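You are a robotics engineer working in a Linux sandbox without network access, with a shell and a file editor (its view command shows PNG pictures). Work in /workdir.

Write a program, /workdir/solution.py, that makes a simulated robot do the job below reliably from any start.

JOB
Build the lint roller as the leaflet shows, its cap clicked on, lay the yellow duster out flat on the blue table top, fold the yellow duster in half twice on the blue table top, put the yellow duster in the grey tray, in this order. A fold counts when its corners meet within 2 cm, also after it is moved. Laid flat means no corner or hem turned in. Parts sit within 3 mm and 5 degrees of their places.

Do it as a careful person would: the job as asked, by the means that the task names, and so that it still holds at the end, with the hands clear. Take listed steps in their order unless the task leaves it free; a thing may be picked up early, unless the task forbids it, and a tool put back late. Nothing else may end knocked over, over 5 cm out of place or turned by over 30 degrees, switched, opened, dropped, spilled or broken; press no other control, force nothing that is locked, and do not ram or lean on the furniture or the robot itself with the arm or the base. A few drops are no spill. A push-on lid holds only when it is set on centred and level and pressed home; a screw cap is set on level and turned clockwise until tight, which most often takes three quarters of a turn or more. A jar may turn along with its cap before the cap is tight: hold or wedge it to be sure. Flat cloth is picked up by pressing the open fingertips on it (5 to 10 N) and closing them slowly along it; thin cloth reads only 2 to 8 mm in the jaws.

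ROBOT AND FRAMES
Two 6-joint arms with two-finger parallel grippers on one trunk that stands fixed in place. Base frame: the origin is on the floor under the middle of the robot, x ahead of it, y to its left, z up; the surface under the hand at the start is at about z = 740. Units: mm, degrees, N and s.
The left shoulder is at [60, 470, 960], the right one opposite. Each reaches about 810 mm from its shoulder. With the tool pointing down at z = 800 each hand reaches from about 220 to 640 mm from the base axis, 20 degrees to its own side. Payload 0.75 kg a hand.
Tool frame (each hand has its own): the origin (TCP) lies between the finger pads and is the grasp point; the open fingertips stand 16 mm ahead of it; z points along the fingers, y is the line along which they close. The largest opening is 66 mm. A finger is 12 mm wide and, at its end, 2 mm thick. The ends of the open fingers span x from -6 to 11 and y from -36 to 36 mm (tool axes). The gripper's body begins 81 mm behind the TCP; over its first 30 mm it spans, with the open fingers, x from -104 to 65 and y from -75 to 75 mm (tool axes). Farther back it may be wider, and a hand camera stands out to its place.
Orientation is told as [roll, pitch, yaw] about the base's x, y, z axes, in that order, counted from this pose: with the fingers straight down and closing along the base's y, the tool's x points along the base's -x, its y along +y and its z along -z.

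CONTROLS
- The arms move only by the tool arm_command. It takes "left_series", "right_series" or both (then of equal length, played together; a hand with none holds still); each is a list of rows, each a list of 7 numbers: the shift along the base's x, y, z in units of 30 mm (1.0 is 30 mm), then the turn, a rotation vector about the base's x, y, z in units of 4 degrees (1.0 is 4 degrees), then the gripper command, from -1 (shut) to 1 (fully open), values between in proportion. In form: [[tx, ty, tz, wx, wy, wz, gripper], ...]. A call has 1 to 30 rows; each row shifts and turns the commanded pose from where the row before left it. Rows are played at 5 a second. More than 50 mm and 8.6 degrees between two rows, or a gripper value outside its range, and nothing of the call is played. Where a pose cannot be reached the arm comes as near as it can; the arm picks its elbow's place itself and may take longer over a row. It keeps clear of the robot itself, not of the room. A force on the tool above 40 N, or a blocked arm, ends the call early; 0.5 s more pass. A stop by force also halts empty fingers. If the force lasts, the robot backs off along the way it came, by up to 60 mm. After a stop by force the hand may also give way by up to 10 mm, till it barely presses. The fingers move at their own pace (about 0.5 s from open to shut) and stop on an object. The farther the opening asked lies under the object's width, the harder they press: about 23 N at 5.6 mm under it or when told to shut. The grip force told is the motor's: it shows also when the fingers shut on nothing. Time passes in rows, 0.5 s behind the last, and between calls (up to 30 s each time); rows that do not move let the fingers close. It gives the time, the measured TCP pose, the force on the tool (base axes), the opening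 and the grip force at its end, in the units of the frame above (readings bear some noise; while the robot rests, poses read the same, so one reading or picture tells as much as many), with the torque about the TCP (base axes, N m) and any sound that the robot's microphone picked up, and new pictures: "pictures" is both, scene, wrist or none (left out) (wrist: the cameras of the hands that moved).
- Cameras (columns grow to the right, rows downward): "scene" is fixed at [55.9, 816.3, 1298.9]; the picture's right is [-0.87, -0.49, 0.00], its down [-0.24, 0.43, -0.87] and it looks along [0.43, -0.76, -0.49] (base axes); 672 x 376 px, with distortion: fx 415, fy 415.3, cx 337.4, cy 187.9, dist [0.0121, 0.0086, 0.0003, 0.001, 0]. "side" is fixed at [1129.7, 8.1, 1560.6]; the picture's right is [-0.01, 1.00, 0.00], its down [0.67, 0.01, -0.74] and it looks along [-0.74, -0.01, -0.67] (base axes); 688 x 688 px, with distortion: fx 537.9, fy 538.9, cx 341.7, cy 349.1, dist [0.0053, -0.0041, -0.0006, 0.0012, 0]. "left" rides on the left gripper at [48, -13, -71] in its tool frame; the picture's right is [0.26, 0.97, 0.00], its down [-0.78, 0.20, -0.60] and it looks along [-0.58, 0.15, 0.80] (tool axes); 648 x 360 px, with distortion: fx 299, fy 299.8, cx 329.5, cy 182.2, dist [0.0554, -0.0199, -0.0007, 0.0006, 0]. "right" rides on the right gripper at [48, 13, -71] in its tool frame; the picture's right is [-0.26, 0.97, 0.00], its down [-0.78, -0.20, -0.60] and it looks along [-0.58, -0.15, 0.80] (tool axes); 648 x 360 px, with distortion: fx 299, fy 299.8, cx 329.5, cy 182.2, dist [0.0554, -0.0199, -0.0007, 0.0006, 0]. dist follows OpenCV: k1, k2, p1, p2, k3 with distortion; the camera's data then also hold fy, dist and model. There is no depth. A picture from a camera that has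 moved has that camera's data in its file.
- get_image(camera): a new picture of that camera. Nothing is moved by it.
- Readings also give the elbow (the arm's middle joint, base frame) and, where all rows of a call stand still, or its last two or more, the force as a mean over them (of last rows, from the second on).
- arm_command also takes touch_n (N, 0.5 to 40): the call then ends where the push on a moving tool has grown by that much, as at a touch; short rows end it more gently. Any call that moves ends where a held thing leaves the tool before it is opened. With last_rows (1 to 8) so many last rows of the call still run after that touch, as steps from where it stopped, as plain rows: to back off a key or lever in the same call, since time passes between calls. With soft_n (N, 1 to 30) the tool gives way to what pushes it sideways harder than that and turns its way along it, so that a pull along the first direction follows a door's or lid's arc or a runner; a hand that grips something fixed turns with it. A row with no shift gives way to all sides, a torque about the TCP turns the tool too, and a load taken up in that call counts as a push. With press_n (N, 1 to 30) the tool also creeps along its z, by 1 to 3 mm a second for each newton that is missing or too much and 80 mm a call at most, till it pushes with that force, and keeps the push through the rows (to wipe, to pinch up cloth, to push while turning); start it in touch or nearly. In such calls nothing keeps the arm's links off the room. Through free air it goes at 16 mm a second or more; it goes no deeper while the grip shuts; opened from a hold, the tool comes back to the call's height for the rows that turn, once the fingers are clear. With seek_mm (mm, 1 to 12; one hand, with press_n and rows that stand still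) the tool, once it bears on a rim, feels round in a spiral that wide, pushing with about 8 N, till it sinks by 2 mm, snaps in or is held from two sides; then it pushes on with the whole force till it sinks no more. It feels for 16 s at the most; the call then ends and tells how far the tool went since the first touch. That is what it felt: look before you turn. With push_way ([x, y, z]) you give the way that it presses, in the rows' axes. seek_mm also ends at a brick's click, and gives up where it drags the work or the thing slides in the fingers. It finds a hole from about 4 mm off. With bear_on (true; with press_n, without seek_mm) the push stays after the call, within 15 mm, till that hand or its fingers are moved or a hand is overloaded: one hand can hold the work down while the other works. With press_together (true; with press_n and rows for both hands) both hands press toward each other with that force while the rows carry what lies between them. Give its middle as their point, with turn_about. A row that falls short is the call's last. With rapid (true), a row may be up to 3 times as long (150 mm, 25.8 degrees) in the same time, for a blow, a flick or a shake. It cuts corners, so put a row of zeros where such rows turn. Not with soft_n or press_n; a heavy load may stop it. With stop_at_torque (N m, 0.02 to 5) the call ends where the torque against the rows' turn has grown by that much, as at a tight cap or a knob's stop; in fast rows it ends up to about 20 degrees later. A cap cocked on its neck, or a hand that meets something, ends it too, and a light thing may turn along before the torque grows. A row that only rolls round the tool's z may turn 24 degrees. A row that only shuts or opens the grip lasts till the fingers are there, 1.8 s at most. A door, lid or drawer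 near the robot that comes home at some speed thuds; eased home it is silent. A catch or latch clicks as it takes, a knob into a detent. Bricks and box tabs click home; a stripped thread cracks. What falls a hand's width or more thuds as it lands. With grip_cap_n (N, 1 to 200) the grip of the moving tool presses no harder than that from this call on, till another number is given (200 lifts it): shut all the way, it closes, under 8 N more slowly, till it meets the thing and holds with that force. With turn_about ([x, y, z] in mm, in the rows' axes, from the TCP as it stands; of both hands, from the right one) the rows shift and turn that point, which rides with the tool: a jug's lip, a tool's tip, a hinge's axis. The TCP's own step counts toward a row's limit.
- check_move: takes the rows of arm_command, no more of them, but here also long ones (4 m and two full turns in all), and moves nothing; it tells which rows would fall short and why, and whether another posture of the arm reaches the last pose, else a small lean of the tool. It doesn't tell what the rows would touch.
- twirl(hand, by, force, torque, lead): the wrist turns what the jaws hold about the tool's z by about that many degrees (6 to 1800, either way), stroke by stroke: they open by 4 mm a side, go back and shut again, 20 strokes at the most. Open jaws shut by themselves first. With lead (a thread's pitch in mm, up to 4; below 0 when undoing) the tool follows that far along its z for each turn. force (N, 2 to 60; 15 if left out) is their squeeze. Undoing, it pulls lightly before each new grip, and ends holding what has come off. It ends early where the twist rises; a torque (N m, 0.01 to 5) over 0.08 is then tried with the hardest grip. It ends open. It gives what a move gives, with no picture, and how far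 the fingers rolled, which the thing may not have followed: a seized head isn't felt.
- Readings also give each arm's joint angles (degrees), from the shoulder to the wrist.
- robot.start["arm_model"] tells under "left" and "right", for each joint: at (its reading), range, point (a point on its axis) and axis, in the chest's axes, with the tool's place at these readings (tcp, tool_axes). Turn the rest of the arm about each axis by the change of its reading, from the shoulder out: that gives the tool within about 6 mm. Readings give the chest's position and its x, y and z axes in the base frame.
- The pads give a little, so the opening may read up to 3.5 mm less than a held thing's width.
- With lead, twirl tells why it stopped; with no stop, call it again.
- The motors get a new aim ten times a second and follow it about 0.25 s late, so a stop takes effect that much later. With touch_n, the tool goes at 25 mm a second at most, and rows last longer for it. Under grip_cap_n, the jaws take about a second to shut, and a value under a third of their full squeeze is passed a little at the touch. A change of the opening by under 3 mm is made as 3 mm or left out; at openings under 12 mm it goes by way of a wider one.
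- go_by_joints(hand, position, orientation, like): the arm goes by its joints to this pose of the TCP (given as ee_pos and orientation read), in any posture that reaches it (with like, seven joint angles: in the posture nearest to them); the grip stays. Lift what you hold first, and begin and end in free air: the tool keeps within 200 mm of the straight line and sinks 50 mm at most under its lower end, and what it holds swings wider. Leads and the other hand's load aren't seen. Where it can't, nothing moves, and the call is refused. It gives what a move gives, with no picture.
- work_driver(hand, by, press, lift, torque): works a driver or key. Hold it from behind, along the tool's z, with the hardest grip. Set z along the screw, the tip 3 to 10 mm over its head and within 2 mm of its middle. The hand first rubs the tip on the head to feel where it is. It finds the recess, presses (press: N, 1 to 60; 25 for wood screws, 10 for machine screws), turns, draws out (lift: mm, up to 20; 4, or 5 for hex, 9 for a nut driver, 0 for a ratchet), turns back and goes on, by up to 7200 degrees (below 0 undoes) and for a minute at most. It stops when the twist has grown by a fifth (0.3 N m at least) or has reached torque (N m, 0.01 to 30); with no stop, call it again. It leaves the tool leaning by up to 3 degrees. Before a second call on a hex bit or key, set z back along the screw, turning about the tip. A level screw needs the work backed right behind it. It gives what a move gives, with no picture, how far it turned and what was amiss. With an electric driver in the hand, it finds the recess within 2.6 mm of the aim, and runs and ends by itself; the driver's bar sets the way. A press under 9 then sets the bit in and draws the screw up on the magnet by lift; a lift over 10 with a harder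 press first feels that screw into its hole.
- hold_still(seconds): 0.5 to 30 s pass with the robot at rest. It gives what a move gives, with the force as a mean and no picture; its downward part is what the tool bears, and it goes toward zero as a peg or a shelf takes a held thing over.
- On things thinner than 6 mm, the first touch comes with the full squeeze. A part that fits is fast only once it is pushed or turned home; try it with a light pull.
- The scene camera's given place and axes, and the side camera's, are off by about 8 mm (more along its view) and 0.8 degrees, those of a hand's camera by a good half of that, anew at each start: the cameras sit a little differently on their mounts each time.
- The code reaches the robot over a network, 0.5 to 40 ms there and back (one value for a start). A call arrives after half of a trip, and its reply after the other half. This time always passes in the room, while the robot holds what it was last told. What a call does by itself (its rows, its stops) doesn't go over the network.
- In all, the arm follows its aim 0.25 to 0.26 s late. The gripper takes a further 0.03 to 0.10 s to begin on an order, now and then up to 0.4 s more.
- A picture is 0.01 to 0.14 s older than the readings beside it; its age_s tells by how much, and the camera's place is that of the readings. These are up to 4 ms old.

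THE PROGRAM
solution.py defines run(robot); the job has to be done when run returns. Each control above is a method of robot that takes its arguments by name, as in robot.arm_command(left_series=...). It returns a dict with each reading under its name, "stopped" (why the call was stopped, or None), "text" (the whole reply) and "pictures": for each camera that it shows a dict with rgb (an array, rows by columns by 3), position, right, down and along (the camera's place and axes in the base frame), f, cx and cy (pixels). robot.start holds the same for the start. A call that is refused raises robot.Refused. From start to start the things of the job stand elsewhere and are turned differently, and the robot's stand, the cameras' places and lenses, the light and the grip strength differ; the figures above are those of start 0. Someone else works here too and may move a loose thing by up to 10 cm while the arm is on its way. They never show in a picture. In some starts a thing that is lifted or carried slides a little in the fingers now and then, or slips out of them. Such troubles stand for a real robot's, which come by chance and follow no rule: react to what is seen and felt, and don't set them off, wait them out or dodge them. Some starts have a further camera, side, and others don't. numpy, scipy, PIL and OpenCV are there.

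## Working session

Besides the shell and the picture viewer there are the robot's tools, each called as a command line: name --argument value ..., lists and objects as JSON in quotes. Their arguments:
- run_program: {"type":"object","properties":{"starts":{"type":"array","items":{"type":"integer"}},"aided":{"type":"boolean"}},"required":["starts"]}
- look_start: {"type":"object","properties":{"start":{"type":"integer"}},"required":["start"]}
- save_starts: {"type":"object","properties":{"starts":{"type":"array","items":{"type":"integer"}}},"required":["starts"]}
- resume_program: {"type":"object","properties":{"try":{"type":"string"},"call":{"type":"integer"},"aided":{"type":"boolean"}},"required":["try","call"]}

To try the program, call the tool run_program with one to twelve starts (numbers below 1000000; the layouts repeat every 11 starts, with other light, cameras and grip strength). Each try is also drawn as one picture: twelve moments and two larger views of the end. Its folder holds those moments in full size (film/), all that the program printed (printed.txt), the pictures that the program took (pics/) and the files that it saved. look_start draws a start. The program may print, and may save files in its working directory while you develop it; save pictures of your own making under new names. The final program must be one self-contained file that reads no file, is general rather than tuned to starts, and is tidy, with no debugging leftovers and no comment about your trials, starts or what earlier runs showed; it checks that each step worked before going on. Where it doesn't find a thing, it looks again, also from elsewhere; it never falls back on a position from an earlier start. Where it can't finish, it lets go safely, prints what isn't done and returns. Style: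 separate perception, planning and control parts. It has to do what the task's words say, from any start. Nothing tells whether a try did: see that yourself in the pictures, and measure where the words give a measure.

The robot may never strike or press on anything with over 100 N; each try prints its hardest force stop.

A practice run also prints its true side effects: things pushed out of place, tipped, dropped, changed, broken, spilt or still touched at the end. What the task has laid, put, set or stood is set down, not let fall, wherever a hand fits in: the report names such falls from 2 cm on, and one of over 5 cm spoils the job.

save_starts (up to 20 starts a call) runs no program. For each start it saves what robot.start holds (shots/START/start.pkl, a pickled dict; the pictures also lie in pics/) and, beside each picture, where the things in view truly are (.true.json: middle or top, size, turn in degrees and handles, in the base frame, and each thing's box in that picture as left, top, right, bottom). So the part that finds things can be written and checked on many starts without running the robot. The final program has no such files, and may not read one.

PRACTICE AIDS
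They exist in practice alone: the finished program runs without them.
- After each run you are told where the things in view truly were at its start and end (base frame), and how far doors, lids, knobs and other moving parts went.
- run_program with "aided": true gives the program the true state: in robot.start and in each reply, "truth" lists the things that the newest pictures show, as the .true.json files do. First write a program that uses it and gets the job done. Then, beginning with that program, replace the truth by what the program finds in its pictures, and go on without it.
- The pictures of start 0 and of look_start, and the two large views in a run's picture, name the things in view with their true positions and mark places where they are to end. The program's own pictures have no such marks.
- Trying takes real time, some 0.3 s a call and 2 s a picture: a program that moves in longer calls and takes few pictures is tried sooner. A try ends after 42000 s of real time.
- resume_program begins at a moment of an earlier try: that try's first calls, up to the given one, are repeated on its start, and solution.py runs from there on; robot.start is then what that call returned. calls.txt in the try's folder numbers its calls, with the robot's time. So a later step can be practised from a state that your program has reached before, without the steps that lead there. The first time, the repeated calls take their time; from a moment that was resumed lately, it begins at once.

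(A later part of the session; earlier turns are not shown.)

```bash
cd /workdir; for f in x_lay x_l2 x_l3 x_m2 x_m3; do echo "## $f"; cut -c1-260 dev/$f.py; done; for d in runs/0[4-9]* runs/10[0-5]*; do v=$(grep -a '^VARIANT' $d/solution.py 2>/dev/null| cut -c1-170); [ -n "$v" ] && echo "$(basename $d) $v | $(grep -a GAPS $d/out.txt 2>/dev/null| tail -1 | sed 's/.*GAPS//' | cut -c1-40)"; done
```

```text
## x_lay
def cs(rig,tag,pic=True):
    rig.robot.get_image(camera='scene' if pic else 'side')
    if 'duster' not in SPY[0].truth or not pic: pass
    c=np.array(SPY[0].truth['duster']['own_corners']); t=rig.tips('left')
    note(tag,'tips',t.round(),'rel',[[int(x) for x in p-[t[0],t[1],740]] for p in c],'gap %.0f'%norm(c[:,None,:2]-c[None,:,:2]).max(),'open',SPY[0].truth['duster']['lies_open'])
def rows(rig,steps,rest=1,**o):
    S=np.cumsum(np.array(steps,float),0)
    r=rig.play({h:[rig.pose(h).shifted([x,0,z]) for x,z in S] for h in HANDS},rest,**o); return r
def main(rig,spy):
    restore(rig,'/workdir/runs/023_start41/ck_fold1.pkl'); spy.n=764; rig.openings={h:SHUT for h in HANDS}
    line=Line(np.array([434.8,-108.3]),80.7,152.7); laid=Line(np.array([290.5,-78.9]),90,152.7); way=np.array([-1.,0])
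    rig.lead(swing(line, Line(laid.centre + FOLD_STEPS[0][0] * way, laid.angle, laid.span), FOLD_STEPS[0][1]), 20, rest=3)
    cs(rig,'turned')
    V=VARIANT
    def spoil():
        rig.lead(laid.stops(way, [(-160,175),(-165,155),(-195,138),(-110,60),(-60,14)]), 25); cs(rig,'spoilt',0)
        rig.lead(laid.stops(way, [(-110,70),(-195,200)]), 25,rest=3); cs(rig,'hangs')
    spoil()
    for v in V:
        if v=='ramp':
            rig.lead(laid.stops(way, [(-205,182),(-60,140),(60,30),(62,14)]), 15)
        elif v=='quick':
            rig.lead(laid.stops(way, [(-205,182)]), 15,rest=2)
            rows(rig,[(-45,-12),(-47,-14),(-47,-16),(-38,-32),(-35,-35),(-30,-30),(-18,-18),(-5,-11)],1)
        else:
            rig.lead(laid.stops(way, [v[0]]), 15,rest=4)
            rows(rig,v[1],1,rapid=True); cs(rig,'fast',0)
            rig.lead(laid.stops(way, [(50,14)]), 15)
        cs(rig,'DONE '+str(v)[:12])
        if v is not V[-1]: rig.lead(laid.stops(way, [(-60,100),(-195,200)]), 25,rest=3); cs(rig,'hangs',0)
## x_l2
def main(rig,spy):
    V=dict(ck='059_start58',xe=280,steps=[(-255,200),(-250,180),(-215,150),(-180,125),(-70,25),(-50,14),(0,12)],tilt=0,open=24,fwd=0); V.update(VARIANT)
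    restore(rig,f'/workdir/runs/{V["ck"]}/ck_lifted.pkl')
    line=line_between(rig); way=toward(180); laid=Line(np.array([V['xe'],line.centre[1]]),90,V.get('span',line.span)); steps=V['steps']
    def stops(steps): return {h:[Pose(s.p,rot([0,-V['tilt']*np.clip((200-z)/170,0,1),0])@s.R) for s,(_,z) in zip(ss,steps)] for h,ss in laid.stops(way,steps).items()}
    rel=lambda tag: note(tag,[rig.tips(h) for h in HANDS],(duster(rig)[[0,3,2,1]]-rig.tips('left')*[1,1,0]-[0,0,740]).round().astype(int).tolist())
    globals()['note0']=note
    def duster(rig):
        rig.robot.get_image(camera='side'); return np.array(SPY[0].truth['duster']['own_corners'])
    rig.lead(stops(steps[:1]),15,rest=3)
    rig.lead(stops(steps[1:-3]),15); rel('touch')
    rig.lead(stops(steps[-3:-1]),15); rel('low')
    rig.lead(stops(steps[-1:]),10); rel('dragged')
    rig.move_all({h:rig.pose(h).shifted(at_height(V['fwd']*way,0)) for h in HANDS},3,rest=4,opening=V['open'],gradually=True); rel('opened')
    rig.move_all({h:backed_off(rig.pose(h),80) for h in HANDS},12)
    park(rig); gaps(rig,'end'); gaze(rig,'right',[laid.centre-70*way],300,15)
## x_l3
def main(rig,spy):
    ck,variants=VARIANT
    restore(rig,f'/workdir/runs/{ck}/ck_lifted.pkl'); line=line_between(rig)
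    def corners():
        rig.robot.get_image(camera='side'); return np.array(SPY[0].truth['duster']['own_corners'])
    for v in variants:
        V=dict(xe=290,steps=[(-215,200),(-210,180),(-180,150),(-145,125),(-35,28),(0,20)],tilt=0,way=180,dspan=0,pace=15,up=None); V.update(v)
        way=toward(V['way']); laid=Line(np.array([V['xe'],line.centre[1]]),90,line.span+V['dspan']); steps=V['steps']; s=-way[0]
        order=[0,3,2,1] if s>0 else [1,2,3,0]
        def stops(steps,tilt): return {h:[Pose(p.p,rot([0,-s*tilt,0])@p.R) for p in ss] for h,ss in laid.stops(way,steps).items()}
        rel=lambda: ((corners()[order]-rig.tips('left'))*[s,1,1]).round().astype(int).T.tolist()
        rig.lead({h:[Pose(at_height(rig.tips(h),TABLE_Z+200),rig.pose(h).R)] for h in HANDS},25)
        rig.lead(stops(steps[:1],V['tilt']),25,rest=4); a=rel()
        rig.lead(stops(steps[1:],V['tilt']),V['pace']); b=rel(); x=np.array(b[0])
        note(v,'\n    hang',a,'\n    low',b,'I %.1f'%((x[1]+x[2]-x[0]-x[3])/2),[rig.width(h) for h in HANDS],'tilt %.0f'%np.degrees(np.arcsin(s*rig.pose('left').R[0,2])))
## x_m2
def edge_axes(inward,tilt,az,lean): return rot(tilt*at_height(toward(heading(inward)-90),0))@tool_axes(az,lean)
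def gaps(rig,tag):
    c=duster(rig,tag=tag); note('GAPS',np.sort(norm(c[:,None]-c[None])[np.triu_indices(4,1)]),'rel',(c-c.mean(0)).round().tolist())
def main(rig,spy):
    restore(rig,'/workdir/runs/036_start58/ck_flat.pkl'); SPY[0].n=737
    V=dict(flap=(32,32),tilt=(4,3),lean=28,lead=20,drag=30,low=22); V.update(VARIANT)
    corners=look_at_rectangle(rig,np.array([385,-50.]),(350,175)); park(rig,['right'])
    way=unit(side_along(corners,toward(-90))); out=toward(heading(way)+90); mid=corners.mean(0)-V['lead']/2*way
    half=norm(side_along(corners,out))/2; inward={'left':out,'right':-out}; az={'left':heading(way),'right':heading(-way)}
    flap=dict(zip(HANDS,V['flap'])); tilt=dict(zip(HANDS,V['tilt']))
    poses={h:tips_at(at_height(mid+(flap[h]-22-half)*inward[h],TABLE_Z),edge_axes(inward[h],tilt[h],az[h],V['lean'])) for h in HANDS}
    for h in HANDS:
        note(h,suits(rig.scene,rig.arms[h],poses[h]),poses[h].to_world(TIPS))
        rig.travel(h,backed_off(poses[h],42),opening=PINCH_OPENING)
    touch_down(rig,poses,12)
    for h in HANDS: rig.look(h,**PRESS); note('down',h,rig.pose(h).p-poses[h].p)
    shares=np.linspace(.1,1,10)
    rig.play({h:[rig.pose(h).shifted(s*at_height(22*inward[h],0)) for s in shares] for h in HANDS},0,(PINCH_OPENING,SHUT),**PRESS); rig.grip(HANDS,SHUT)
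    for h in HANDS: rig.look(h); note('shut',h,rig.tips(h),rig.width(h))
    duster(rig,tag='gripped')
    base={h:rig.tips(h)[:2] for h in HANDS}
    def go(steps,pace=12): rig.lead({h:[Pose(at_height(base[h]+s*way,TABLE_Z+z),tool_axes(az[h],V['lean'])) for s,z in steps] for h in HANDS},pace)
    go([(0,60)]); duster(rig,tag='60'); [rig.look(h) for h in HANDS]
    go([(0,200)]); gaps(rig,'lifted'); [rig.look(h) for h in HANDS]
    go([(-100,195)]); duster(rig,tag='back')
    go([(-85,170),(-50,145),(70-V['drag'],V['low']+10)]); gaps(rig,'ramp')
    go([(75,V['low'])],8); gaps(rig,'dragged'); [rig.look(h) for h in HANDS]; note([rig.tips(h) for h in HANDS])
    release(rig,HANDS,20); gaps(rig,'released'); park(rig)
    look_at_rectangle(rig,mid-10*way,(175,175),CLOTH_Z+6)
## x_m3
def main(rig,spy):
    restore(rig,'/workdir/runs/036_start58/ck_flat.pkl'); SPY[0].n=737
    V=dict(lead=0,roll=30,off=0,steps=[(-135,190),(-105,168),(-75,155),(-45,146),(-10,138),(30,108),(70,70),(115,28),(140,22)]); V.update(VARIANT); h='right'
    corners=look_at_rectangle(rig,np.array([385,-50.]),(350,175))
    way=unit(side_along(corners,toward(-90))); az=heading(way)+90; mid=corners.mean(0)-V['lead']/2*way+V['off']*toward(az)
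    pose=tips_at(at_height(mid,TABLE_Z),tool_axes(az,0))
    rig.travel(h,backed_off(pose,42),opening=44)
    touch_down(rig,{h:pose},12); P=level(rig,[h]); v=rig.look(h,**P); note('down',rig.pose(h).p-pose.p,find_middle(v,rig.tips(h)[:2],az))
    rig.play({h:[]},14,(44,SHUT),**P); rig.grip([h],SHUT)
    note('shut',rig.tips(h),rig.width(h),rig.reply[h+'_finger_force']); duster(rig,tag='gripped')
    base=rig.tips(h)[:2]
    def go(steps,pace=12): rig.lead({h:[Pose(at_height(base+s*way,TABLE_Z+z),rot(r*at_height(toward(az),0))@tool_axes(az,0)) for s,z,r in steps]},pace)
    go([(0,60,0)]); go([(0,210,0)]); gaps(rig,'lifted'); R=V['roll']
    for s,z in V['steps']: go([(s,z,R)]); duster(rig,tag=f'{rig.tips(h).round()}')
    rig.grip([h],(SHUT,20),4); rig.move(h,backed_off(rig.pose(h),80),12); gaps(rig,'released')
040_start58 VARIANT={} |  [ 9.3 10.8 18.9 21.8 24.4 26.2]
041_start58 VARIANT=dict(trials=[(17,-38)]) | 
042_start58 VARIANT=[((290,-45),2,(-10,0)),((290,-45),8,(0,12)),((285,-35),3,(10,-10)),((590,-45),3,(10,0)),((590,-40),3,(0,-12))] | 
043_start58 VARIANT=dict() |  [15.7 20.2 67.2 71.7 75.3 83.2]
044_start58 VARIANT=dict() |  [  8.7  32.  309.1 316.3 335.1 342. ]
045_start58 VARIANT=dict() | 
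046_start58 VARIANT=dict(shut=0) |  [  6.5  11.9 349.  351.1 354.1 356. ]
047_start58 VARIANT=dict(shut=0) |  [12. 16. 19. 31. 36. 43.] rel [[12, 12,
048_start58 VARIANT=dict() |  [ 9. 16. 54. 64. 69. 79.] rel [[40, 6, 
049_start58 VARIANT=dict() |  [ 31.  37.  70.  82. 100. 104.] rel [[-
050_start58 VARIANT=dict(MARGINS=dict(left=34,right=14)) |  [10. 11. 21. 26. 31. 34.] rel [[-15, 11
051_start58 VARIANT=dict(MARGINS=dict(left=28,right=28),FACE='right',LEAN=dict(left=0,right=26),PINCH_OPENING=52.0) |  [ 30. 126. 158. 181. 234. 264.] rel [[-
052_start58 VARIANT=[([(442,55),(442,-160)],[(8,44,12),(14,44,12),(24,44,12)]),([(425,40),(425,-145)],[(24,36,12),(8,36,12)])] | 
053_start58 VARIANT=[((22,45),14,44,12,0),((22,52),14,44,12,0),((35,45),14,54,16,0),((22,40),8,36,12,0)] | 
054_start58 VARIANT=[(389,(-30,-148),12,44),(389,(-32,-148),12,44)] | 
055_start58 VARIANT=[((32,36),14,42,9),((32,36),14,42,9),((32,36),18,38,12)] | 
056_start58 VARIANT={} |  [ 62.  65.  90. 125. 153. 177.] rel [[-
057_start58 VARIANT=[(0,32,14,44,'plain'),(-45,32,14,44,'drop'),(45,32,14,60,'plain')] | 
058_start58 VARIANT={} |  [ 30. 126. 133. 149. 154. 154.] rel [[-
059_start58 VARIANT={} |  [10. 21. 23. 24. 25. 45.] rel [[-20, 12
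060_start58 VARIANT={} |  [10. 18. 22. 23. 29. 45.] rel [[-18, 11
061_start58 VARIANT=('059_start58',[dict(tilt=45),dict(),dict(tilt=25),dict(way=0,xe=480),dict(way=0,xe=480,tilt=40),dict(tilt=45,dspan=8),dict(steps=[(-215,200),(-210,165),(-120,152 | 
062_start58 VARIANT=dict(slack=9,stretch=0) |  [13. 25. 25. 35. 44. 57.] rel [[-30, 7,
063_start58 VARIANT=dict(slack=9,stretch=0,mode='drop',ml=24) |  [14. 18. 24. 25. 33. 48.] rel [[-20, 11
064_start58 VARIANT={} |  [ 9. 15. 39. 47. 51. 59.] rel [[-19, 6,
065_start58 VARIANT=('064_start58',[dict(over=-10),dict(over=10),dict()],dict(open=30,fwd=16,fwd2=10)) |  [13. 17. 17. 22. 24. 27.] rel [[15, 3, 
066_start58 VARIANT=dict() |  [10. 17. 20. 23. 33. 40.] rel [[23, 6, 
067_start58 VARIANT=dict() |  [ 19.  42. 338. 352. 359. 373.]
068_start58 VARIANT=dict() |  [349. 352. 353. 356. 496. 501.]
069_start58 VARIANT=dict() |  [349. 352. 353. 356. 496. 501.]
070_start58 VARIANT=dict() |  [ 20.  41. 339. 341. 344. 344.]
071_start58 VARIANT=dict(steps='1') |  [349. 352. 353. 356. 496. 501.]
072_start58 VARIANT=dict(push=60,trials=[dict(flap=28,film=1),dict(flap=28),dict(flap=24),dict(flap=32),dict(flap=28,press=8,level=0),dict(flap=24,press=8,level=0)]) | 
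073_start58 VARIANT=dict(push=60,trials=[dict(flap=28,film=1),dict(flap=28),dict(flap=24),dict(flap=32),dict(flap=28,press=8,level=0),dict(flap=24,press=8,level=0)]) | 
074_start58 VARIANT=dict(steps='1') |  [ 16.  29. 330. 334. 345. 350.] rel [[5
075_start58 VARIANT=dict(paths=[[(-150,H),(-150+d,H),(-35,62),(-10,32),(6,10)] for H,d in ((125,50),(110,60),(95,70),(80,80),(110,60))]) | 
076_start58 VARIANT=dict(paths=[[(-150,H),(-150+d,H),(-35,62),(-10,32),(6,10)] for H,d in ((125,50),(110,60),(95,70),(80,80),(110,60))]) |  [  9.  13. 344. 345. 350. 350.] rel [[2
077_start58 VARIANT=dict(steps='1u2t') |  [ 25.  26. 334. 344. 350. 361.]
078_start58 VARIANT=dict(steps='1') |  [ 13.  31. 331. 337. 344. 349.] rel [[4
079_start58 VARIANT=dict(steps='1') |  [  8.  10. 340. 347. 348. 355.] rel [[0
080_start58 VARIANT=dict(steps='1u2t') |  [  7. 144. 194. 201. 338. 345.]
081_start58 VARIANT=dict() |  [  5.   9. 329. 333. 334. 338.]
082_start58 VARIANT=dict(steps='u2t',ck='080_start58/ck_fold1',centre=(400,-42)) |  [  0.   9. 348. 348. 352. 352.]
083_start58 VARIANT=dict() |  [  0.   9. 348. 348. 352. 352.]
084_start58 VARIANT=dict(steps='2t',ck='082_start58/ck_turned',centre=(400,-55)) |  [  0.   9. 348. 348. 352. 352.]
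085_start58 VARIANT=dict(steps='2t',ck='082_start58/ck_turned',centre=(400,-55)) |  [  0.   9. 348. 348. 352. 352.]
086_start58 VARIANT=dict(steps='Lt',ck='085_start58/ck_upright2',centre=(400,-55),span=129.6,over=((24.3,16.4),(29.3,28.4)),ends=((466,43),(466,-126))) |  [ 1. 16. 17. 17. 17. 19.] rel [[-12, 1,
087_start58 VARIANT=dict(trials=[dict(flap=24,film=1),dict(flap=24),dict(flap=20),dict(flap=28),dict(flap=24,layer=0.9),dict(flap=24,layer=1.6),dict(flap=24,open=34),dict(flap=20,ope | 
088_start58 VARIANT=dict(PINCH_OPENING=38.) |  [ 30.  69.  97. 212. 231. 255.] rel [[1
089_start58 VARIANT=dict(trials=[dict(at=90,open=62),dict(at=150,open=44),dict(at=210,open=62,press=8,level=0),dict(at=120,open=44,press=24),dict(at=180,open=44,rows=28),dict(at=60,o |  [  8.  19. 290. 297. 307. 315.] rel [[-
090_start58 VARIANT=dict(PINCH_OPENING=50.,TAIL=14.,X0=268.,margins=dict(left=27,right=24),LAND2=[(-150,140),(-105,124),(-69,104),(-33,70),(-6,48),(12,30),(0,12)]) |  [ 7. 42. 48. 53. 60. 98.] rel [[2, 8, -
091_start58 VARIANT=dict(steps='2',ck='082_start58/ck_turned',centre=(400,-55)) |  [ 0. 11. 21. 21. 32. 32.] rel [[2, -8, 
092_start58 VARIANT=dict(steps='2',ck='082_start58/ck_turned',centre=(400,-55)) |  [ 6.  9. 11. 34. 35. 43.] rel [[-8, 0, 
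093_start58 VARIANT=dict(PINCH_OPENING=42.,TAIL=11.) |  [  0.   9. 348. 348. 352. 352.]
094_start58 VARIANT=dict(PINCH_OPENING=42.,TAIL=11.) |  [  4.  18.  22. 170. 171. 173.]
095_start58 VARIANT=dict(trials=[{},{},dict(margin=16),{},dict(margin=30)]) | 
096_start58 VARIANT=dict(ck='082_start58/ck_turned',steps='2',centre=(400,-55)) |  [  0.   9. 348. 348. 352. 352.]
097_start58 VARIANT=dict(ck='082_start58/ck_turned',steps='2',centre=(400,-55)) |  [ 1.  8.  8.  9. 10. 17.] rel [[-7, 6, 
098_start58 VARIANT=dict(ck='082_start58/ck_turned',steps='2t',centre=(400,-55)) |  [  0.   9. 348. 348. 352. 352.]
099_start58 VARIANT=dict(ck='082_start58/ck_turned',steps='2t',centre=(400,-55)) |  [ 2.  9.  9. 28. 29. 30.] rel [[-9, -19
100_start58 VARIANT=dict(steps='1u2t') |  [ 2.  2.  4. 32. 33. 35.] rel [[-6, -24
101_start58 VARIANT=dict(steps='1u2t') |  [10. 11. 12. 13. 22. 25.] rel [[-8, -8,
102_start58 VARIANT=dict(flap=34,open=46,H=110) |  [ 4.  6.  8. 10. 14. 17.]
103_start58 VARIANT=dict(flap=28,open=42,path=[(12,25),(40,47),(130,47),(-110,44),(-60,36),(-25,26),(-0.1,18)]) |  [ 4.  6.  8. 10. 14. 17.]
104_start58 VARIANT=dict(n=1) |  [286. 304. 342. 352. 446. 465.]
105_start58 VARIANT=dict(n=2) |  [ 10.  14. 339. 343. 345. 350.] rel [[2
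```

```bash
cd /workdir; for s in 64 65 66 67 68 69 70 72 73 74 75; do echo "== $s: $(grep -aE ' taut | hem |FLAT\?|anew|toward' runs/107_start$s/out.txt | sed -E 's/.* taut ([0-9]+).*/T\1/; s/.* hem .* ([0-9]+)$/h\1/; s/.*FLAT.*/FLAT?/; s/.*anew.*/ANEW/; s/.*toward.*/tail/' | tr '\n' ' ')"; done; tail -20 runs/107_start71/out.txt | cut -c1-200; grep -a 'tray' runs/107_start*/out.txt | cut -c1-120 | head -30
```

```text
== 64: T371 tail T268 h238 T249 h346 FLAT? ANEW ANEW ANEW ANEW T308 tail T276 
== 65: T234 tail T234 h274 T266 h268 T272 h282 T233 h304 T274 h293 T246 h286 T252 h296 T260 h306 T278 h298 ANEW 
== 66: T301 tail T192 h179 ANEW T321 tail T281 h221 T202 h307 T298 h293 T277 h225 T371 tail T247 h286 T322 h338 FLAT? h342 T338 
== 67: T369 tail T267 h289 T273 h279 T249 h291 T274 h291 T265 h304 T267 h288 T245 h300 T266 h283 T250 h257 ANEW T370 tail T234 
== 68: T369 tail T309 h274 T264 h327 T326 h344 FLAT? h358 T333 h350 FLAT? h354 T335 h358 FLAT? h350 T347 h354 FLAT? 
== 69: T330 tail T192 ANEW ANEW T260 tail T298 h338 FLAT? h346 T328 h350 FLAT? h350 T340 h348 FLAT? h340 T334 
== 70: T343 tail T213 h222 T208 ANEW T375 tail T297 h352 FLAT? h352 T340 h355 FLAT? ANEW T189 tail T374 
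== 72: T374 tail T291 h345 FLAT? h348 T339 h332 T330 h352 FLAT? ANEW T238 tail T270 h356 FLAT? h350 T337 
== 73: T373 tail T292 h352 FLAT? h348 T339 h351 FLAT? ANEW ANEW T344 tail T289 h286 T277 h271 T238 
== 74: T372 tail T269 h273 T271 h273 T244 h184 ANEW T372 tail T245 h350 FLAT? ANEW ANEW ANEW 
== 75: ANEW T363 tail T265 h245 T282 h342 FLAT? ANEW ANEW ANEW T212 tail T372 
[349] t=452 rt=573   guide handle 0.93 94 [ 1.8 -0.5 -0.4  0.3  0.2]
[349] t=452 rt=573   guide handle 0.92 76 [-0.3  0.4  0.   0.1  0.1]
[349] t=452 rt=573   guide roll 0.0 0 [-0.3  0.4  0.   0.1  0.1]
[349] t=452 rt=573 across 0.78 146 [-1.3  0.1  0.  -0.1  0.1  0. ]
[352] t=456 rt=577 stand 0.74 36 [-1.3 -0.4  0.2 -0.   0. ]
[353] t=456 rt=578   guide handle 0.91 92 [ 1.5 -0.2 -0.4  0.3  0.1]
[353] t=456 rt=578   guide handle 0.94 95 [-0.2  0.4  0.   0.1  0.1]
[353] t=456 rt=578   guide roll 0.0 0 [-0.2  0.4  0.   0.1  0.1]
[353] t=456 rt=578 across 0.85 175 [ 0.3 -0.2 -0.6 -0.2 -0.2 -0. ]
[353] t=456 rt=578 SEATED cover [  0.3  -0.2 100.6] 101.2
[354] t=461 rt=581 checkpoint cover
{'cover': ([441.0, 273.0, 903.0], 0), 'stand': ([440.0, 275.0, 849.0], 0)}
[355] t=465 rt=584 DONE 1
Traceback (most recent call last):
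  File "solution.py", line 2479, in do_job
    locate_tray(rig)
    ~~~~~~~~~~~^^^^^
  File "solution.py", line 1555, in locate_tray
    raise Failure("can't find the tray")
<run_path>.Failure: can't find the tray
runs/107_start64/out.txt:[366] t=500 rt=614 tray [ 378. -442.  770.] 0
runs/107_start64/out.txt:[596] t=866 rt=1965 FLAT? sides [354.8 356.3 344.3 346.4] cut 10.8 stray 7.6 area 0.962 [[235, 
runs/107_start64/out.txt:[790] t=1171 rt=2777 tray [ 378. -442.  770.] 0
runs/107_start64/out.txt:[835] t=1254 rt=3063 tray [ 378. -442.  770.] 0
runs/107_start64/out.txt:[879] t=1339 rt=3420 tray [ 382. -442.  770.] 0
runs/107_start64/out.txt:[936] t=1441 rt=3855 tray [ 378. -442.  770.] 0
runs/107_start65/out.txt:[360] t=474 rt=608 tray [ 394. -382.  770.] 0
runs/107_start66/out.txt:[347] t=456 rt=569 tray [ 386. -390.  770.] 0
runs/107_start66/out.txt:[455] t=638 rt=1267 tray [ 386. -386.  770.] 0
runs/107_start66/out.txt:[951] t=1405 rt=4291 FLAT? sides [351.3 353.7 337.6 350.8] cut 15.1 stray 13.6 area 0.927 [[274
runs/107_start67/out.txt:[373] t=496 rt=599 tray [ 434. -338.  770.] 0
runs/107_start67/out.txt:[936] t=1433 rt=4101 tray [ 434. -338.  770.] 0
runs/107_start68/out.txt:[383] t=481 rt=604 tray [ 438. -390.  770.] 0
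runs/107_start68/out.txt:[689] t=958 rt=2463 FLAT? sides [357.7 361.5 280.6 362.4] cut 31.4 stray 39.5 area 0.855 [[575,
runs/107_start68/out.txt:[805] t=1125 rt=2950 FLAT? sides [325.  354.5 357.4 359.7] cut 7.9 stray 9.1 area 0.912 [[277, 
runs/107_start68/out.txt:[923] t=1302 rt=3596 FLAT? sides [340.1 358.6 322.  353.7] cut 14.7 stray 13.4 area 0.857 [[591
runs/107_start68/out.txt:[1041] t=1481 rt=4242 FLAT? sides [352.3 355.2 346.9 358.7] cut 6.6 stray 7.7 area 0.952 [[279,
runs/107_start68/out.txt:[1252] t=1793 rt=5099 tray [ 438. -390.  770.] 0
runs/107_start69/out.txt:[354] t=471 rt=604 tray [ 382. -394.  770.] 0
runs/107_start69/out.txt:[465] t=660 rt=1371 tray [ 382. -394.  770.] 0
runs/107_start69/out.txt:[513] t=759 rt=1870 tray [ 382. -394.  770.] 0
runs/107_start69/out.txt:[688] t=1021 rt=3020 FLAT? sides [346.5 353.4 347.7 345.4] cut 28.1 stray 15.8 area 0.947 [[256
runs/107_start69/out.txt:[805] t=1201 rt=3640 FLAT? sides [348.  352.5 351.5 349.8] cut 21.2 stray 9.2 area 0.947 [[596,
runs/107_start69/out.txt:[928] t=1385 rt=4310 FLAT? sides [345.7 355.7 344.  347.2] cut 26.6 stray 14.7 area 0.948 [[262
runs/107_start70/out.txt:[378] t=500 rt=634 tray [ 394. -338.  770.] 0
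runs/107_start70/out.txt:[536] t=758 rt=1638 tray [ 394. -338.  770.] 0
runs/107_start70/out.txt:[723] t=1024 rt=2539 FLAT? sides [354.2 358.8 326.8 354.1] cut 31.8 stray 23.0 area 0.934 [[566
runs/107_start70/out.txt:[843] t=1215 rt=3091 FLAT? sides [347.8 356.  341.1 351.6] cut 8.1 stray 7.7 area 0.946 [[221, 
runs/107_start70/out.txt:[1055] t=1535 rt=4206 tray [ 394. -338.  770.] 0
runs/107_start70/out.txt:[1067] t=1554 rt=4222 tray [ 394. -338.  770.] 0
```

```bash
cd /workdir; grep -aA45 "far corner doesn't" runs/107_start64/out.txt | cut -c1-210; cat dev/flats.py dev/hooks.py
```

```text
Spreading the duster anew: the duster's far corner doesn't show.
[784] t=1162 rt=2770 DONE 1
[790] t=1171 rt=2777 tray [ 378. -442.  770.] 0
[807] t=1202 rt=2871   gathered [2.8] [array([ 315.6, -119.4,  743.8])]
[811] t=1205 rt=2891 pinch right [ 314. -122.] az 77 lean 0 [1.3 0.6 4.4] F 9.73 w 2.6
[814] t=1213 rt=2927 hang [[370, -5, 1015], [384, 46, 1009], [347, 56, 1014], [404, 39, 1077]] open 0.1 top 1253.0 
[816] t=1219 rt=2956 drawn [[320, -217, 741], [370, -175, 741], [365, -179, 744], [437, -234, 743]] open 0.19 top 852.0 
[824] t=1231 rt=3022 take_tip failed left
Spreading the duster anew: a tip of the duster can't be pinched.
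[829] t=1245 rt=3055 DONE 1
[835] t=1254 rt=3063 tray [ 378. -442.  770.] 0
  [851] take_heap/take_tip/pinch/gather/play stop: stopped in row 8 (right hand): the held thing left the tool; the commanded pose is now the measured one | sound: None
[852] t=1284 rt=3164   gathered [3.6] [array([ 337.8, -371. ,  748.1])]
[856] t=1288 rt=3186 pinch right [ 338. -371.] az -58 lean 0 [-0.8 -0.5  6.9] F 11.9 w 3.6
[860] t=1298 rt=3257 hang [[359, 16, 1043], [308, 15, 1017], [314, -18, 1024], [289, 25, 1079]] open 0.11 top 1253.0 
[862] t=1304 rt=3295 drawn [[337, -298, 741], [259, -284, 741], [272, -283, 741], [242, -312, 744]] open 0.12 top 876.0 
[868] t=1314 rt=3369 no gaze left [ 282.4 -320.3]
[868] t=1314 rt=3369 take_tip failed left
Spreading the duster anew: a tip of the duster can't be pinched.
[873] t=1330 rt=3413 DONE 1
[879] t=1339 rt=3420 tray [ 382. -442.  770.] 0
[889] t=1355 rt=3438 take_tip failed right
  [907] take_heap/take_tip/pinch/gather/play stop: stopped in row 7 (right hand): the held thing left the tool; the commanded pose is now the measured one | sound: None
[908] t=1389 rt=3575   gathered [6.6] [array([ 304.4, -395. ,  750.7])]
[912] t=1392 rt=3603 pinch right [ 309. -394.] az 94 lean 0 [-1.2 -0.2 10. ] F 11.34 w 6.2
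[915] t=1400 rt=3660 hang [[397, 70, 1162], [342, 82, 1111], [337, 73, 1046], [316, 107, 1173]] open 0.09 top 1280.0 
[917] t=1406 rt=3708 drawn [[376, -253, 741], [329, -198, 741], [298, -214, 742], [305, -207, 755]] open 0.11 top 872.0 
[925] t=1417 rt=3808 take_tip failed left
Spreading the duster anew: a tip of the duster can't be pinched.
[930] t=1432 rt=3848 DONE 1
[936] t=1441 rt=3855 tray [ 378. -442.  770.] 0
[953] t=1469 rt=3953   gathered [2.8] [array([ 278.9, -271.4,  743.9])]
[957] t=1472 rt=3978 pinch right [ 276. -272.] az -6 lean 0 [0.8 0.7 4.4] F 11.03 w 2.8
[960] t=1480 rt=4036 hang [[379, 119, 1003], [405, 33, 985], [298, 8, 1157], [308, 35, 1179]] open 0.1 top 1270.0 
[962] t=1487 rt=4078 drawn [[365, -95, 753], [370, -140, 741], [286, -395, 779], [309, -350, 777]] open 0.21 top 874.0 
[979] t=1511 rt=4251   gathered [2.4] [array([ 375.4, -138.1,  746.6])]
[983] t=1514 rt=4276 pinch left [ 378. -129.] az -70 lean 32 [ 1.7 -5.7  6.5] F 4.95 w 2.4
[1000] t=1532 rt=4403   pulls 314 [11.  10.6 11.1 10.8 10.8  9.8 10.  10.4  9.   9.5 12.  12.3]
[1001] t=1532 rt=4404 taut 308 [[373, 60, 1156], [379, -114, 885], [331, -278, 1064], [364, -227, 1063]] open 0.12 top 1157.0 
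[1003] t=1539 rt=4449 toward [[258, 39, 772], [454, -117, 741], [243, -304, 741], [296, -230, 741]] open 0.39 top 795.0 
[1020] t=1571 rt=4633   gathered [2.2] [array([ 457.2, -148.5,  743.1])]
[1024] t=1574 rt=4652 pinch right [ 455. -152.] az -23 lean 0 [1.3 1.8 3.3] F 8.72 w 2.2
[1036] t=1588 rt=4732   pulls 282 [10.9 10.8 10.6 10.  10.2 10.3  9.9 10.5 11.8 13.1]
[1037] t=1588 rt=4733 taut 276 [[369, 44, 1141], [401, -216, 1126], [412, -269, 863], [363, 19, 856]] open 0.11 top 1151.0 
Traceback (most recent call last):
  File "solution.py", line 2214, in run
import sys,re,glob,cv2,numpy as np
pat,key,cols,size=sys.argv[1],sys.argv[2],int(sys.argv[3]),int(sys.argv[4]); lo,hi=(int(a) for a in sys.argv[5:7])
ims=[]
for d in sorted(glob.glob(f'runs/{pat}')):
    for l in open(d+'/out.txt'):
        m=re.match(r'\s*\[(\d+)\]',l)
        if m and re.search(key,l):
            n=int(m[1]); fs=[f for f in glob.glob(d+'/sil_*_over.png') if abs(int(f.split('sil_')[1].split('_')[0])-n)<=1]
            if fs:
                im=cv2.imread(fs[0])[40:-40,40:-40]; im=cv2.resize(im,(size,size),interpolation=cv2.INTER_AREA)
                cv2.putText(im,f"{d.split('start')[1]}:{n}",(3,14),0,0.5,(0,0,255),1); ims.append(im)
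print(len(ims)); ims=ims[lo:hi]
while len(ims)%cols: ims.append(ims[0]*0)
cv2.imwrite('view/m.png',np.vstack([np.hstack(ims[i:i+cols]) for i in range(0,len(ims),cols)]))


# ---------------- development hooks (never in the final file) ----------------
import sys, pickle, time, traceback, os
np.set_printoptions(suppress=True, linewidth=200, precision=1)
NAMES={'lint roller handle':'stand','bearing ring':'ring','roller drum':'drum','fresh lint roll':'roll','roller end cap':'cap','roller cover':'cover','yellow duster':'duster','grey tray':'tray','leaflet':'leaflet'}
class Spy:
    def __init__(s, robot):
        s.r=robot; s.start=robot.start; s.Refused=robot.Refused; s.log=[]; s.truth={}; s.n=0; s.t0=time.time(); s.keep('start',{},robot.start)
    def keep(s,name,kw,r):
        d={k:v for k,v in r.items() if k!='text'}; d['call']=name; d['n']=s.n; d['kw']=kw
        f=sys._getframe(2); tags=[]
        while f and f.f_code.co_name!='run': tags.append(f.f_code.co_name); f=f.f_back
        d['tag']='/'.join(tags[::-1])
        if RIG[0] is not None: d['arms']={h:(a.offsets.copy(),tuple(a.mount)) for h,a in RIG[0].arms.items()}
        if d.get('pictures'): d['pictures']={c:{**p,'rgb':cv2.imencode('.jpg',np.asarray(p['rgb']),[1,95,cv2.IMWRITE_JPEG_SAMPLING_FACTOR,cv2.IMWRITE_JPEG_SAMPLING_FACTOR_444])[1]} for c,p in d['pictures'].items()}
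        s.log.append(d)
        for t in r.get('truth',[]):
            if t['name'] in NAMES: s.truth[NAMES[t['name']]]=t
        if r.get('stopped') or r.get('heard'): print(f'  [{s.n}] {d["tag"]} stop:',r.get('stopped'),'| sound:',r.get('heard'))
    def __getattr__(s,name):
        def call(**kw):
            r=getattr(s.r,name)(**kw); s.n+=1; s.keep(name,kw,r); return r
        return call
RIG=[None]; SPY=[None]
def note(*a): print(f'[{SPY[0].n}] t={RIG[0].reply["time_s"]:.0f} rt={time.time()-SPY[0].t0:.0f}',*a)
def plain(x):
    if isinstance(x,Body): return ('B',x.name,tuple(x.pose))
    if isinstance(x,Pose): return ('P',tuple(x))
    return x
def unplain(x):
    if isinstance(x,tuple) and isinstance(x[0],str): return Body(x[1],Pose(*x[2])) if x[0]=='B' else Pose(*x[1])
    return x
def checkpoint(rig,name):
    st=dict(n=SPY[0].n,arms={h:(a.offsets,tuple(a.mount)) for h,a in rig.arms.items()},openings=dict(rig.openings),held={h:plain(b) for h,b in rig.held.items()},
            bodies={n:plain(b) for n,b in rig.scene.bodies.items()},leaflet=plain(rig.scene.leaflet),tray=plain(rig.scene.tray),front=rig.scene.front)
    pickle.dump(st,open(f'ck_{name}.pkl','wb')); note('checkpoint',name)
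def restore(rig,path):
    st=pickle.load(open(path,'rb'))
    for h,(o,m) in st['arms'].items(): rig.arms[h].offsets=o; rig.arms[h].mount=Pose(*m)
    rig.openings=st['openings']; rig.held={h:unplain(b) for h,b in st['held'].items()}
    rig.scene.bodies={n:unplain(b) for n,b in st['bodies'].items()}; rig.scene.leaflet=unplain(st['leaflet']); rig.scene.tray=unplain(st['tray'])
    SPY[0].n=st['n']; rig.scene.front=st.get('front') or rig.scene.bodies['stand'].pose.p[0]-280
def run(robot):
    sys.stdout=open('out.txt','w',buffering=1)
    spy=SPY[0]=Spy(robot); rig=RIG[0]=Rig(spy)
    try: main(rig,spy)
    except Exception: traceback.print_exc(file=sys.stdout)
    pickle.dump(spy.log,open('log.pkl','wb'))
```

```bash
cd /workdir; ls -la runs/107_start*/log.pkl; python3 dev/flats.py '107_start6[57]' ' hem ' 6 300 0 18; grep -aE 'taut|away| hem ' runs/107_start65/out.txt | cut -c1-170 | head -32
```

```text
-rw-r--r-- 1 agent agent 24936995 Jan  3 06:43 runs/107_start64/log.pkl
-rw-r--r-- 1 agent agent 16225598 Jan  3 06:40 runs/107_start65/log.pkl
-rw-r--r-- 1 agent agent 18805101 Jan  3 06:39 runs/107_start66/log.pkl
-rw-r--r-- 1 agent agent 18831508 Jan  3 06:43 runs/107_start67/log.pkl
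-rw-r--r-- 1 agent agent 35496890 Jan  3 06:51 runs/107_start68/log.pkl
-rw-r--r-- 1 agent agent 21564398 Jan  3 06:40 runs/107_start69/log.pkl
-rw-r--r-- 1 agent agent 28922569 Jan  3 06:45 runs/107_start70/log.pkl
-rw-r--r-- 1 agent agent  7896970 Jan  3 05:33 runs/107_start71/log.pkl
-rw-r--r-- 1 agent agent 29008667 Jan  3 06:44 runs/107_start72/log.pkl
-rw-r--r-- 1 agent agent 26096127 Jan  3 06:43 runs/107_start73/log.pkl
-rw-r--r-- 1 agent agent 20177270 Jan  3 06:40 runs/107_start74/log.pkl
-rw-r--r-- 1 agent agent 26992426 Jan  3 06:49 runs/107_start75/log.pkl
18
[411] t=560 rt=925 taut 234 [[376, 53, 1115], [372, -27, 841], [376, -249, 1050], [382, -164, 961]] open 0.19 top 1148.0 
[443] t=615 rt=1160 taut 234 [[372, 53, 1111], [357, -167, 1121], [376, -226, 825], [308, -15, 855]] open 0.1 top 1155.0 
[445] t=622 rt=1191 away [[464, 58, 754], [449, -173, 747], [346, -213, 750], [325, 21, 743]] open 0.41 top 783.0 
[452] t=637 rt=1218 hem [334.  70.] [ 350. -204.] 274
[499] t=702 rt=1508 taut 266 [[434, -10, 843], [352, -194, 855], [369, -230, 1126], [368, 38, 1126]] open 0.1 top 1152.0 
[501] t=709 rt=1544 away [[370, 15, 741], [384, -183, 752], [470, -226, 757], [467, 39, 753]] open 0.39 top 779.0 
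[508] t=730 rt=1591 hem [374.  50.] [ 390. -218.] 268
[554] t=792 rt=1864 taut 272 [[369, 51, 1117], [364, -186, 1136], [478, -178, 864], [363, 44, 824]] open 0.09 top 1151.0 
[556] t=799 rt=1895 away [[466, 53, 752], [464, -185, 765], [395, -182, 758], [345, 56, 770]] open 0.44 top 776.0 
[563] t=821 rt=1939 hem [376. 120.] [ 364. -162.] 282
[604] t=882 rt=2193 taut 233 [[372, 84, 876], [416, -206, 858], [388, -205, 1101], [329, 51, 1125]] open 0.11 top 1144.0 
[606] t=889 rt=2218 away [[421, 112, 741], [397, -187, 758], [490, -209, 744], [426, 65, 763]] open 0.39 top 785.0 
[613] t=906 rt=2244 hem [422. 114.] [ 414. -190.] 304
[655] t=962 rt=2499 taut 274 [[370, 80, 1116], [348, -229, 1147], [419, -155, 850], [365, 62, 829]] open 0.08 top 1152.0 
[657] t=968 rt=2527 away [[469, 77, 748], [445, -225, 770], [392, -190, 748], [320, 43, 763]] open 0.47 top 776.0 
[664] t=984 rt=2548 hem [376.  84.] [ 358. -208.] 293
[707] t=1046 rt=2846 taut 246 [[390, 52, 868], [378, -189, 883], [388, -175, 1127], [348, 42, 1080]] open 0.11 top 1155.0 
[709] t=1053 rt=2883 away [[427, 65, 741], [432, -203, 749], [481, -176, 756], [461, 49, 742]] open 0.31 top 784.0 
[716] t=1070 rt=2912 hem [406.  68.] [ 454. -214.] 286
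[757] t=1130 rt=3233 taut 252 [[357, 65, 1120], [357, -212, 1123], [392, -176, 1142], [371, 44, 1131]] open 0.13 top 1167.0 
[759] t=1137 rt=3278 away [[460, 76, 758], [456, -215, 750], [487, -171, 757], [470, 53, 753]] open 0.23 top 794.0 
[766] t=1158 rt=3343 hem [446.  88.] [ 444. -208.] 296
[807] t=1215 rt=3731 taut 260 [[372, 71, 1142], [349, -209, 1115], [379, -190, 1133], [374, 42, 1137]] open 0.15 top 1173.0 
[809] t=1222 rt=3786 away [[475, 71, 774], [447, -207, 741], [476, -189, 758], [476, 40, 763]] open 0.19 top 801.0 
[816] t=1238 rt=3816 hem [454.  92.] [ 448. -214.] 306
[859] t=1301 rt=4207 taut 278 [[372, 81, 1131], [351, -199, 1147], [379, -191, 1127], [373, 29, 1119]] open 0.14 top 1163.0 
[861] t=1308 rt=4257 away [[476, 76, 762], [445, -192, 773], [475, -184, 752], [485, 21, 745]] open 0.2 top 789.0 
[868] t=1324 rt=4285 hem [454.  86.] [ 440. -212.] 298
```

View /workdir/view/m.png

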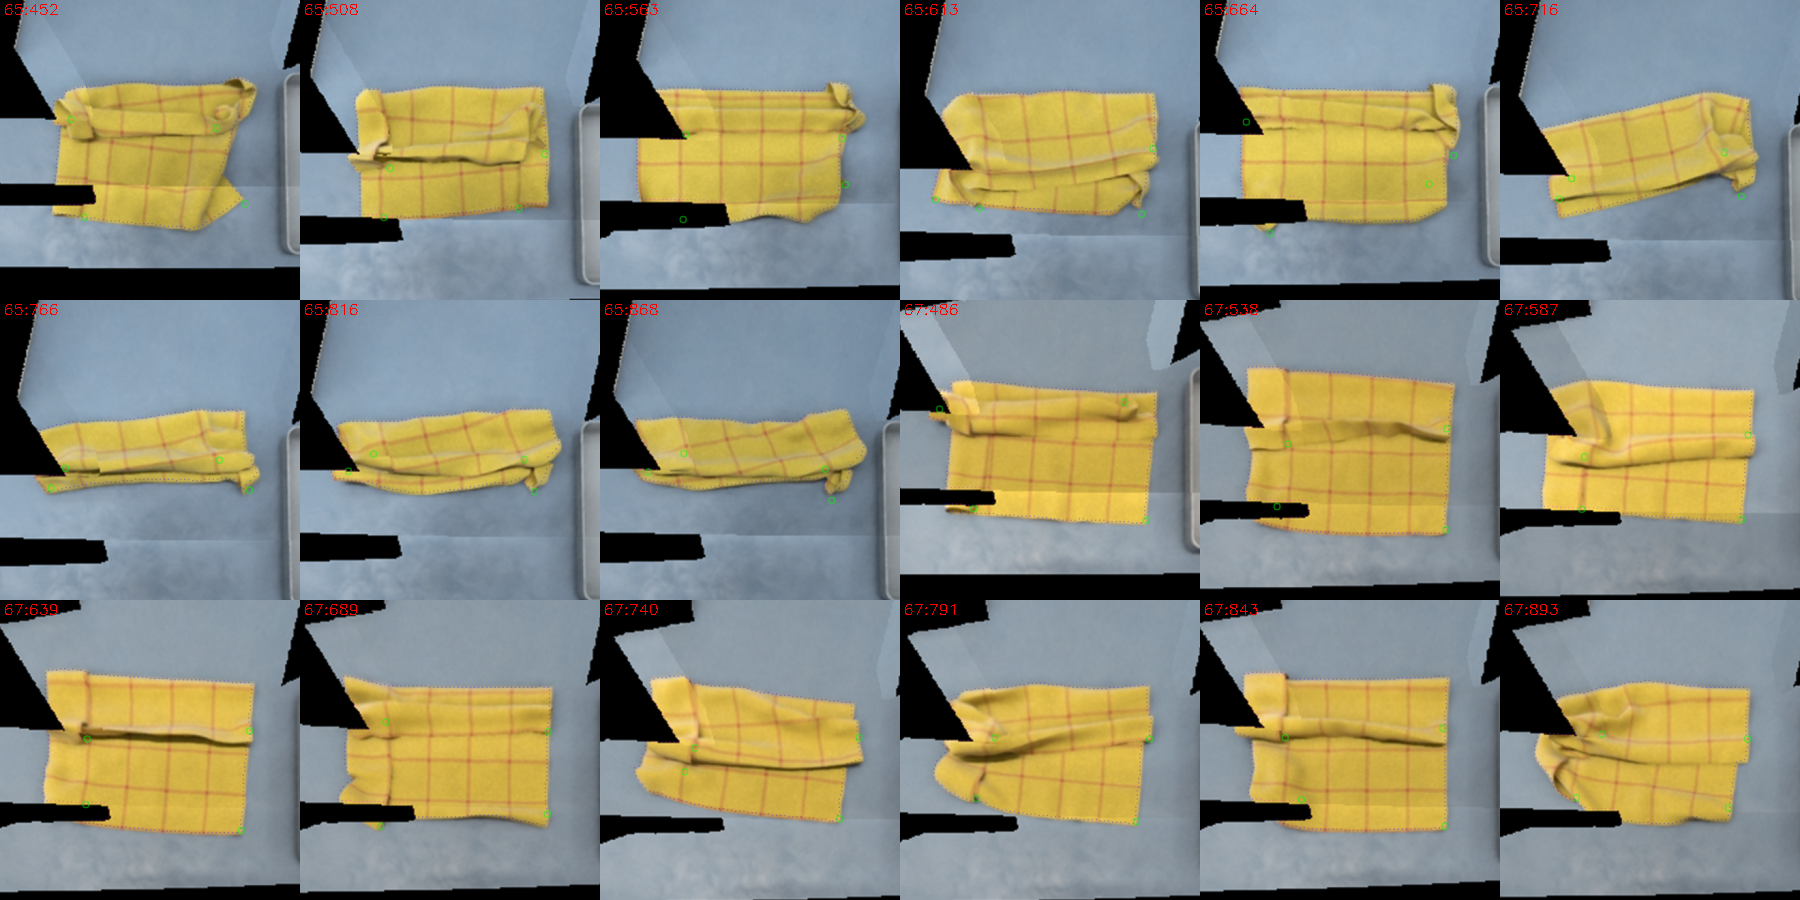

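```bash
cd /workdir; cat dev/p.sh dev/full.py dev/seq.py dev/last.py; grep -a closeup runs/107_start68/out.txt runs/107_start70/out.txt
```

```text
#!/bin/sh
# picture + filtered log of last run
cd /workdir; python3 dev/mix.py "$1" "$2" | grep -E "${3:-.}" | sed -E 's/  +/ /g' | cut -c1-${4:-200}
import sys,glob; sys.path.insert(0,'/workdir/dev')
from v import *
run=sys.argv[3] if len(sys.argv)>3 else sorted(glob.glob('/workdir/runs/*'))[-1].split('/')[-1]
log=logof(run); want=sys.argv[1].split(','); cols=int(sys.argv[2]); ims=[]; lab=[]
for k in ('left','right','side','scene'):
    for i,c,p in pics(log,k):
        name=f'{log[i]["n"]}{c[0] if c!="scene" else "c"}'
        if name in want and name not in lab:
            im=np.asarray(p['rgb']); im=(255*(im[::-1,::-1]/255.)**0.7).astype(np.uint8) if c in('left','right') else im[150:450,80:620] if c=='side' else im
            ims.append(im); lab.append(name)
w=1540//cols; mont(ims,cols=cols,labels=lab,size=(w,w*5//9))
import sys,glob,re
for r in sorted(glob.glob(f'/workdir/runs/{sys.argv[1]}_*')):
    try: L=open(r+'/out.txt').read().split('\n')
    except OSError: continue
    out=[]; on=False; rt=0
    for l in L:
        if 'checkpoint cover' in l: on=True
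        if not on and not re.search('Failure|Error|Trying|found|stop: stop',l): continue
        m=re.match(r'\[(\d+)\] t=\d+ rt=(\d+) (.*)',l); b=m.group(3) if m else l
        if b.startswith('pinch'): w=b.split()[-1]; out.append(b[6].upper()+w)
        elif b.startswith('taut'): out.append('T'+b.split()[1])
        elif b.startswith('toward'): out.append('>')
        elif b.startswith('away'): out.append('<')
        elif b.startswith('hem'): out.append('h'+b.split()[-1])
        elif b.startswith('FLAT'): out.append(f'[{m.group(1)}]FLAT'+(re.search(r'open (\S+)',b).group(1) if 'open' in b else ''))
        elif b.startswith('GAPS'):
            g=[round(float(x)) for x in b[5:].strip('[] ').split()]; out.append(f'[{m.group(1)}]G'+(str(g[5]) if g[5]<150 else f'{g[0]},{g[1]}' if g[0]<150 else '-'))
        elif b.startswith('scoop'): out.append('S'+b.split()[-1])
        elif b.startswith('LOST'): out.append(f'[{m.group(1)}]LOST')
        elif b.startswith('take_tip failed'): out.append(f'[{m.group(1)}]XTIP')
        elif b.startswith('SHORT'): out.append('s')
        elif b.startswith('DONE 4'): out.append('**DONE**')
        elif b.startswith('found'): out.append(b[:10])
        elif 'passed its limit' in b: out.append('F!'+b.split(']')[0].strip()+']')
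        elif b.startswith(('Spreading','Trying')): out.append('{'+b.split(': ')[1][4:40]+'}')
        elif re.match(r'[\w<>.]*(Lost|Failure|Error|Refused)',b): out.append('!'+b[-45:]+'!')
        if m: rt=m.group(2)
    print(r.split('start')[-1],f'({rt}s)',' '.join(out),'\n')
import sys,re,glob; sys.path.insert(0,'/workdir/dev')
from v import *
run=sorted(glob.glob('/workdir/runs/*'))[-1].split('/')[-1]
print(re.sub(r' t=\d+ rt=\d+','',''.join(l[:210].rstrip()+'\n' for l in open(f'/workdir/runs/{run}/out.txt') if not re.match('(left|right)(_|$)',l))))
log=logof(run); kinds=sys.argv[1].split(',') if len(sys.argv)>1 else ['left','right']
ims=[];lab=[]
for k in kinds:
    for i,c,p in pics(log,k):
        if log[i]['tag'].startswith('main') and 'gaze' not in log[i]['tag']:
            im=np.asarray(p['rgb']); im=im[::-1,::-1][40:300,150:490] if c in('left','right') else im[170:430,130:470] if c=='side' else im[60:320,150:490]
            ims.append(cv2.resize(im,(300,230),interpolation=cv2.INTER_AREA)); lab.append(f'{log[i]["n"]}{c[0]}')
if ims: mont([cv2.resize(i,(250,192),interpolation=cv2.INTER_AREA) for i in ims],cols=6,labels=lab)
runs/107_start68/out.txt:[1246] t=1784 rt=5091 closeup
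runs/107_start68/out.txt:[1303] t=1862 rt=5252 closeup
runs/107_start70/out.txt:[1049] t=1525 rt=4198 closeup
```

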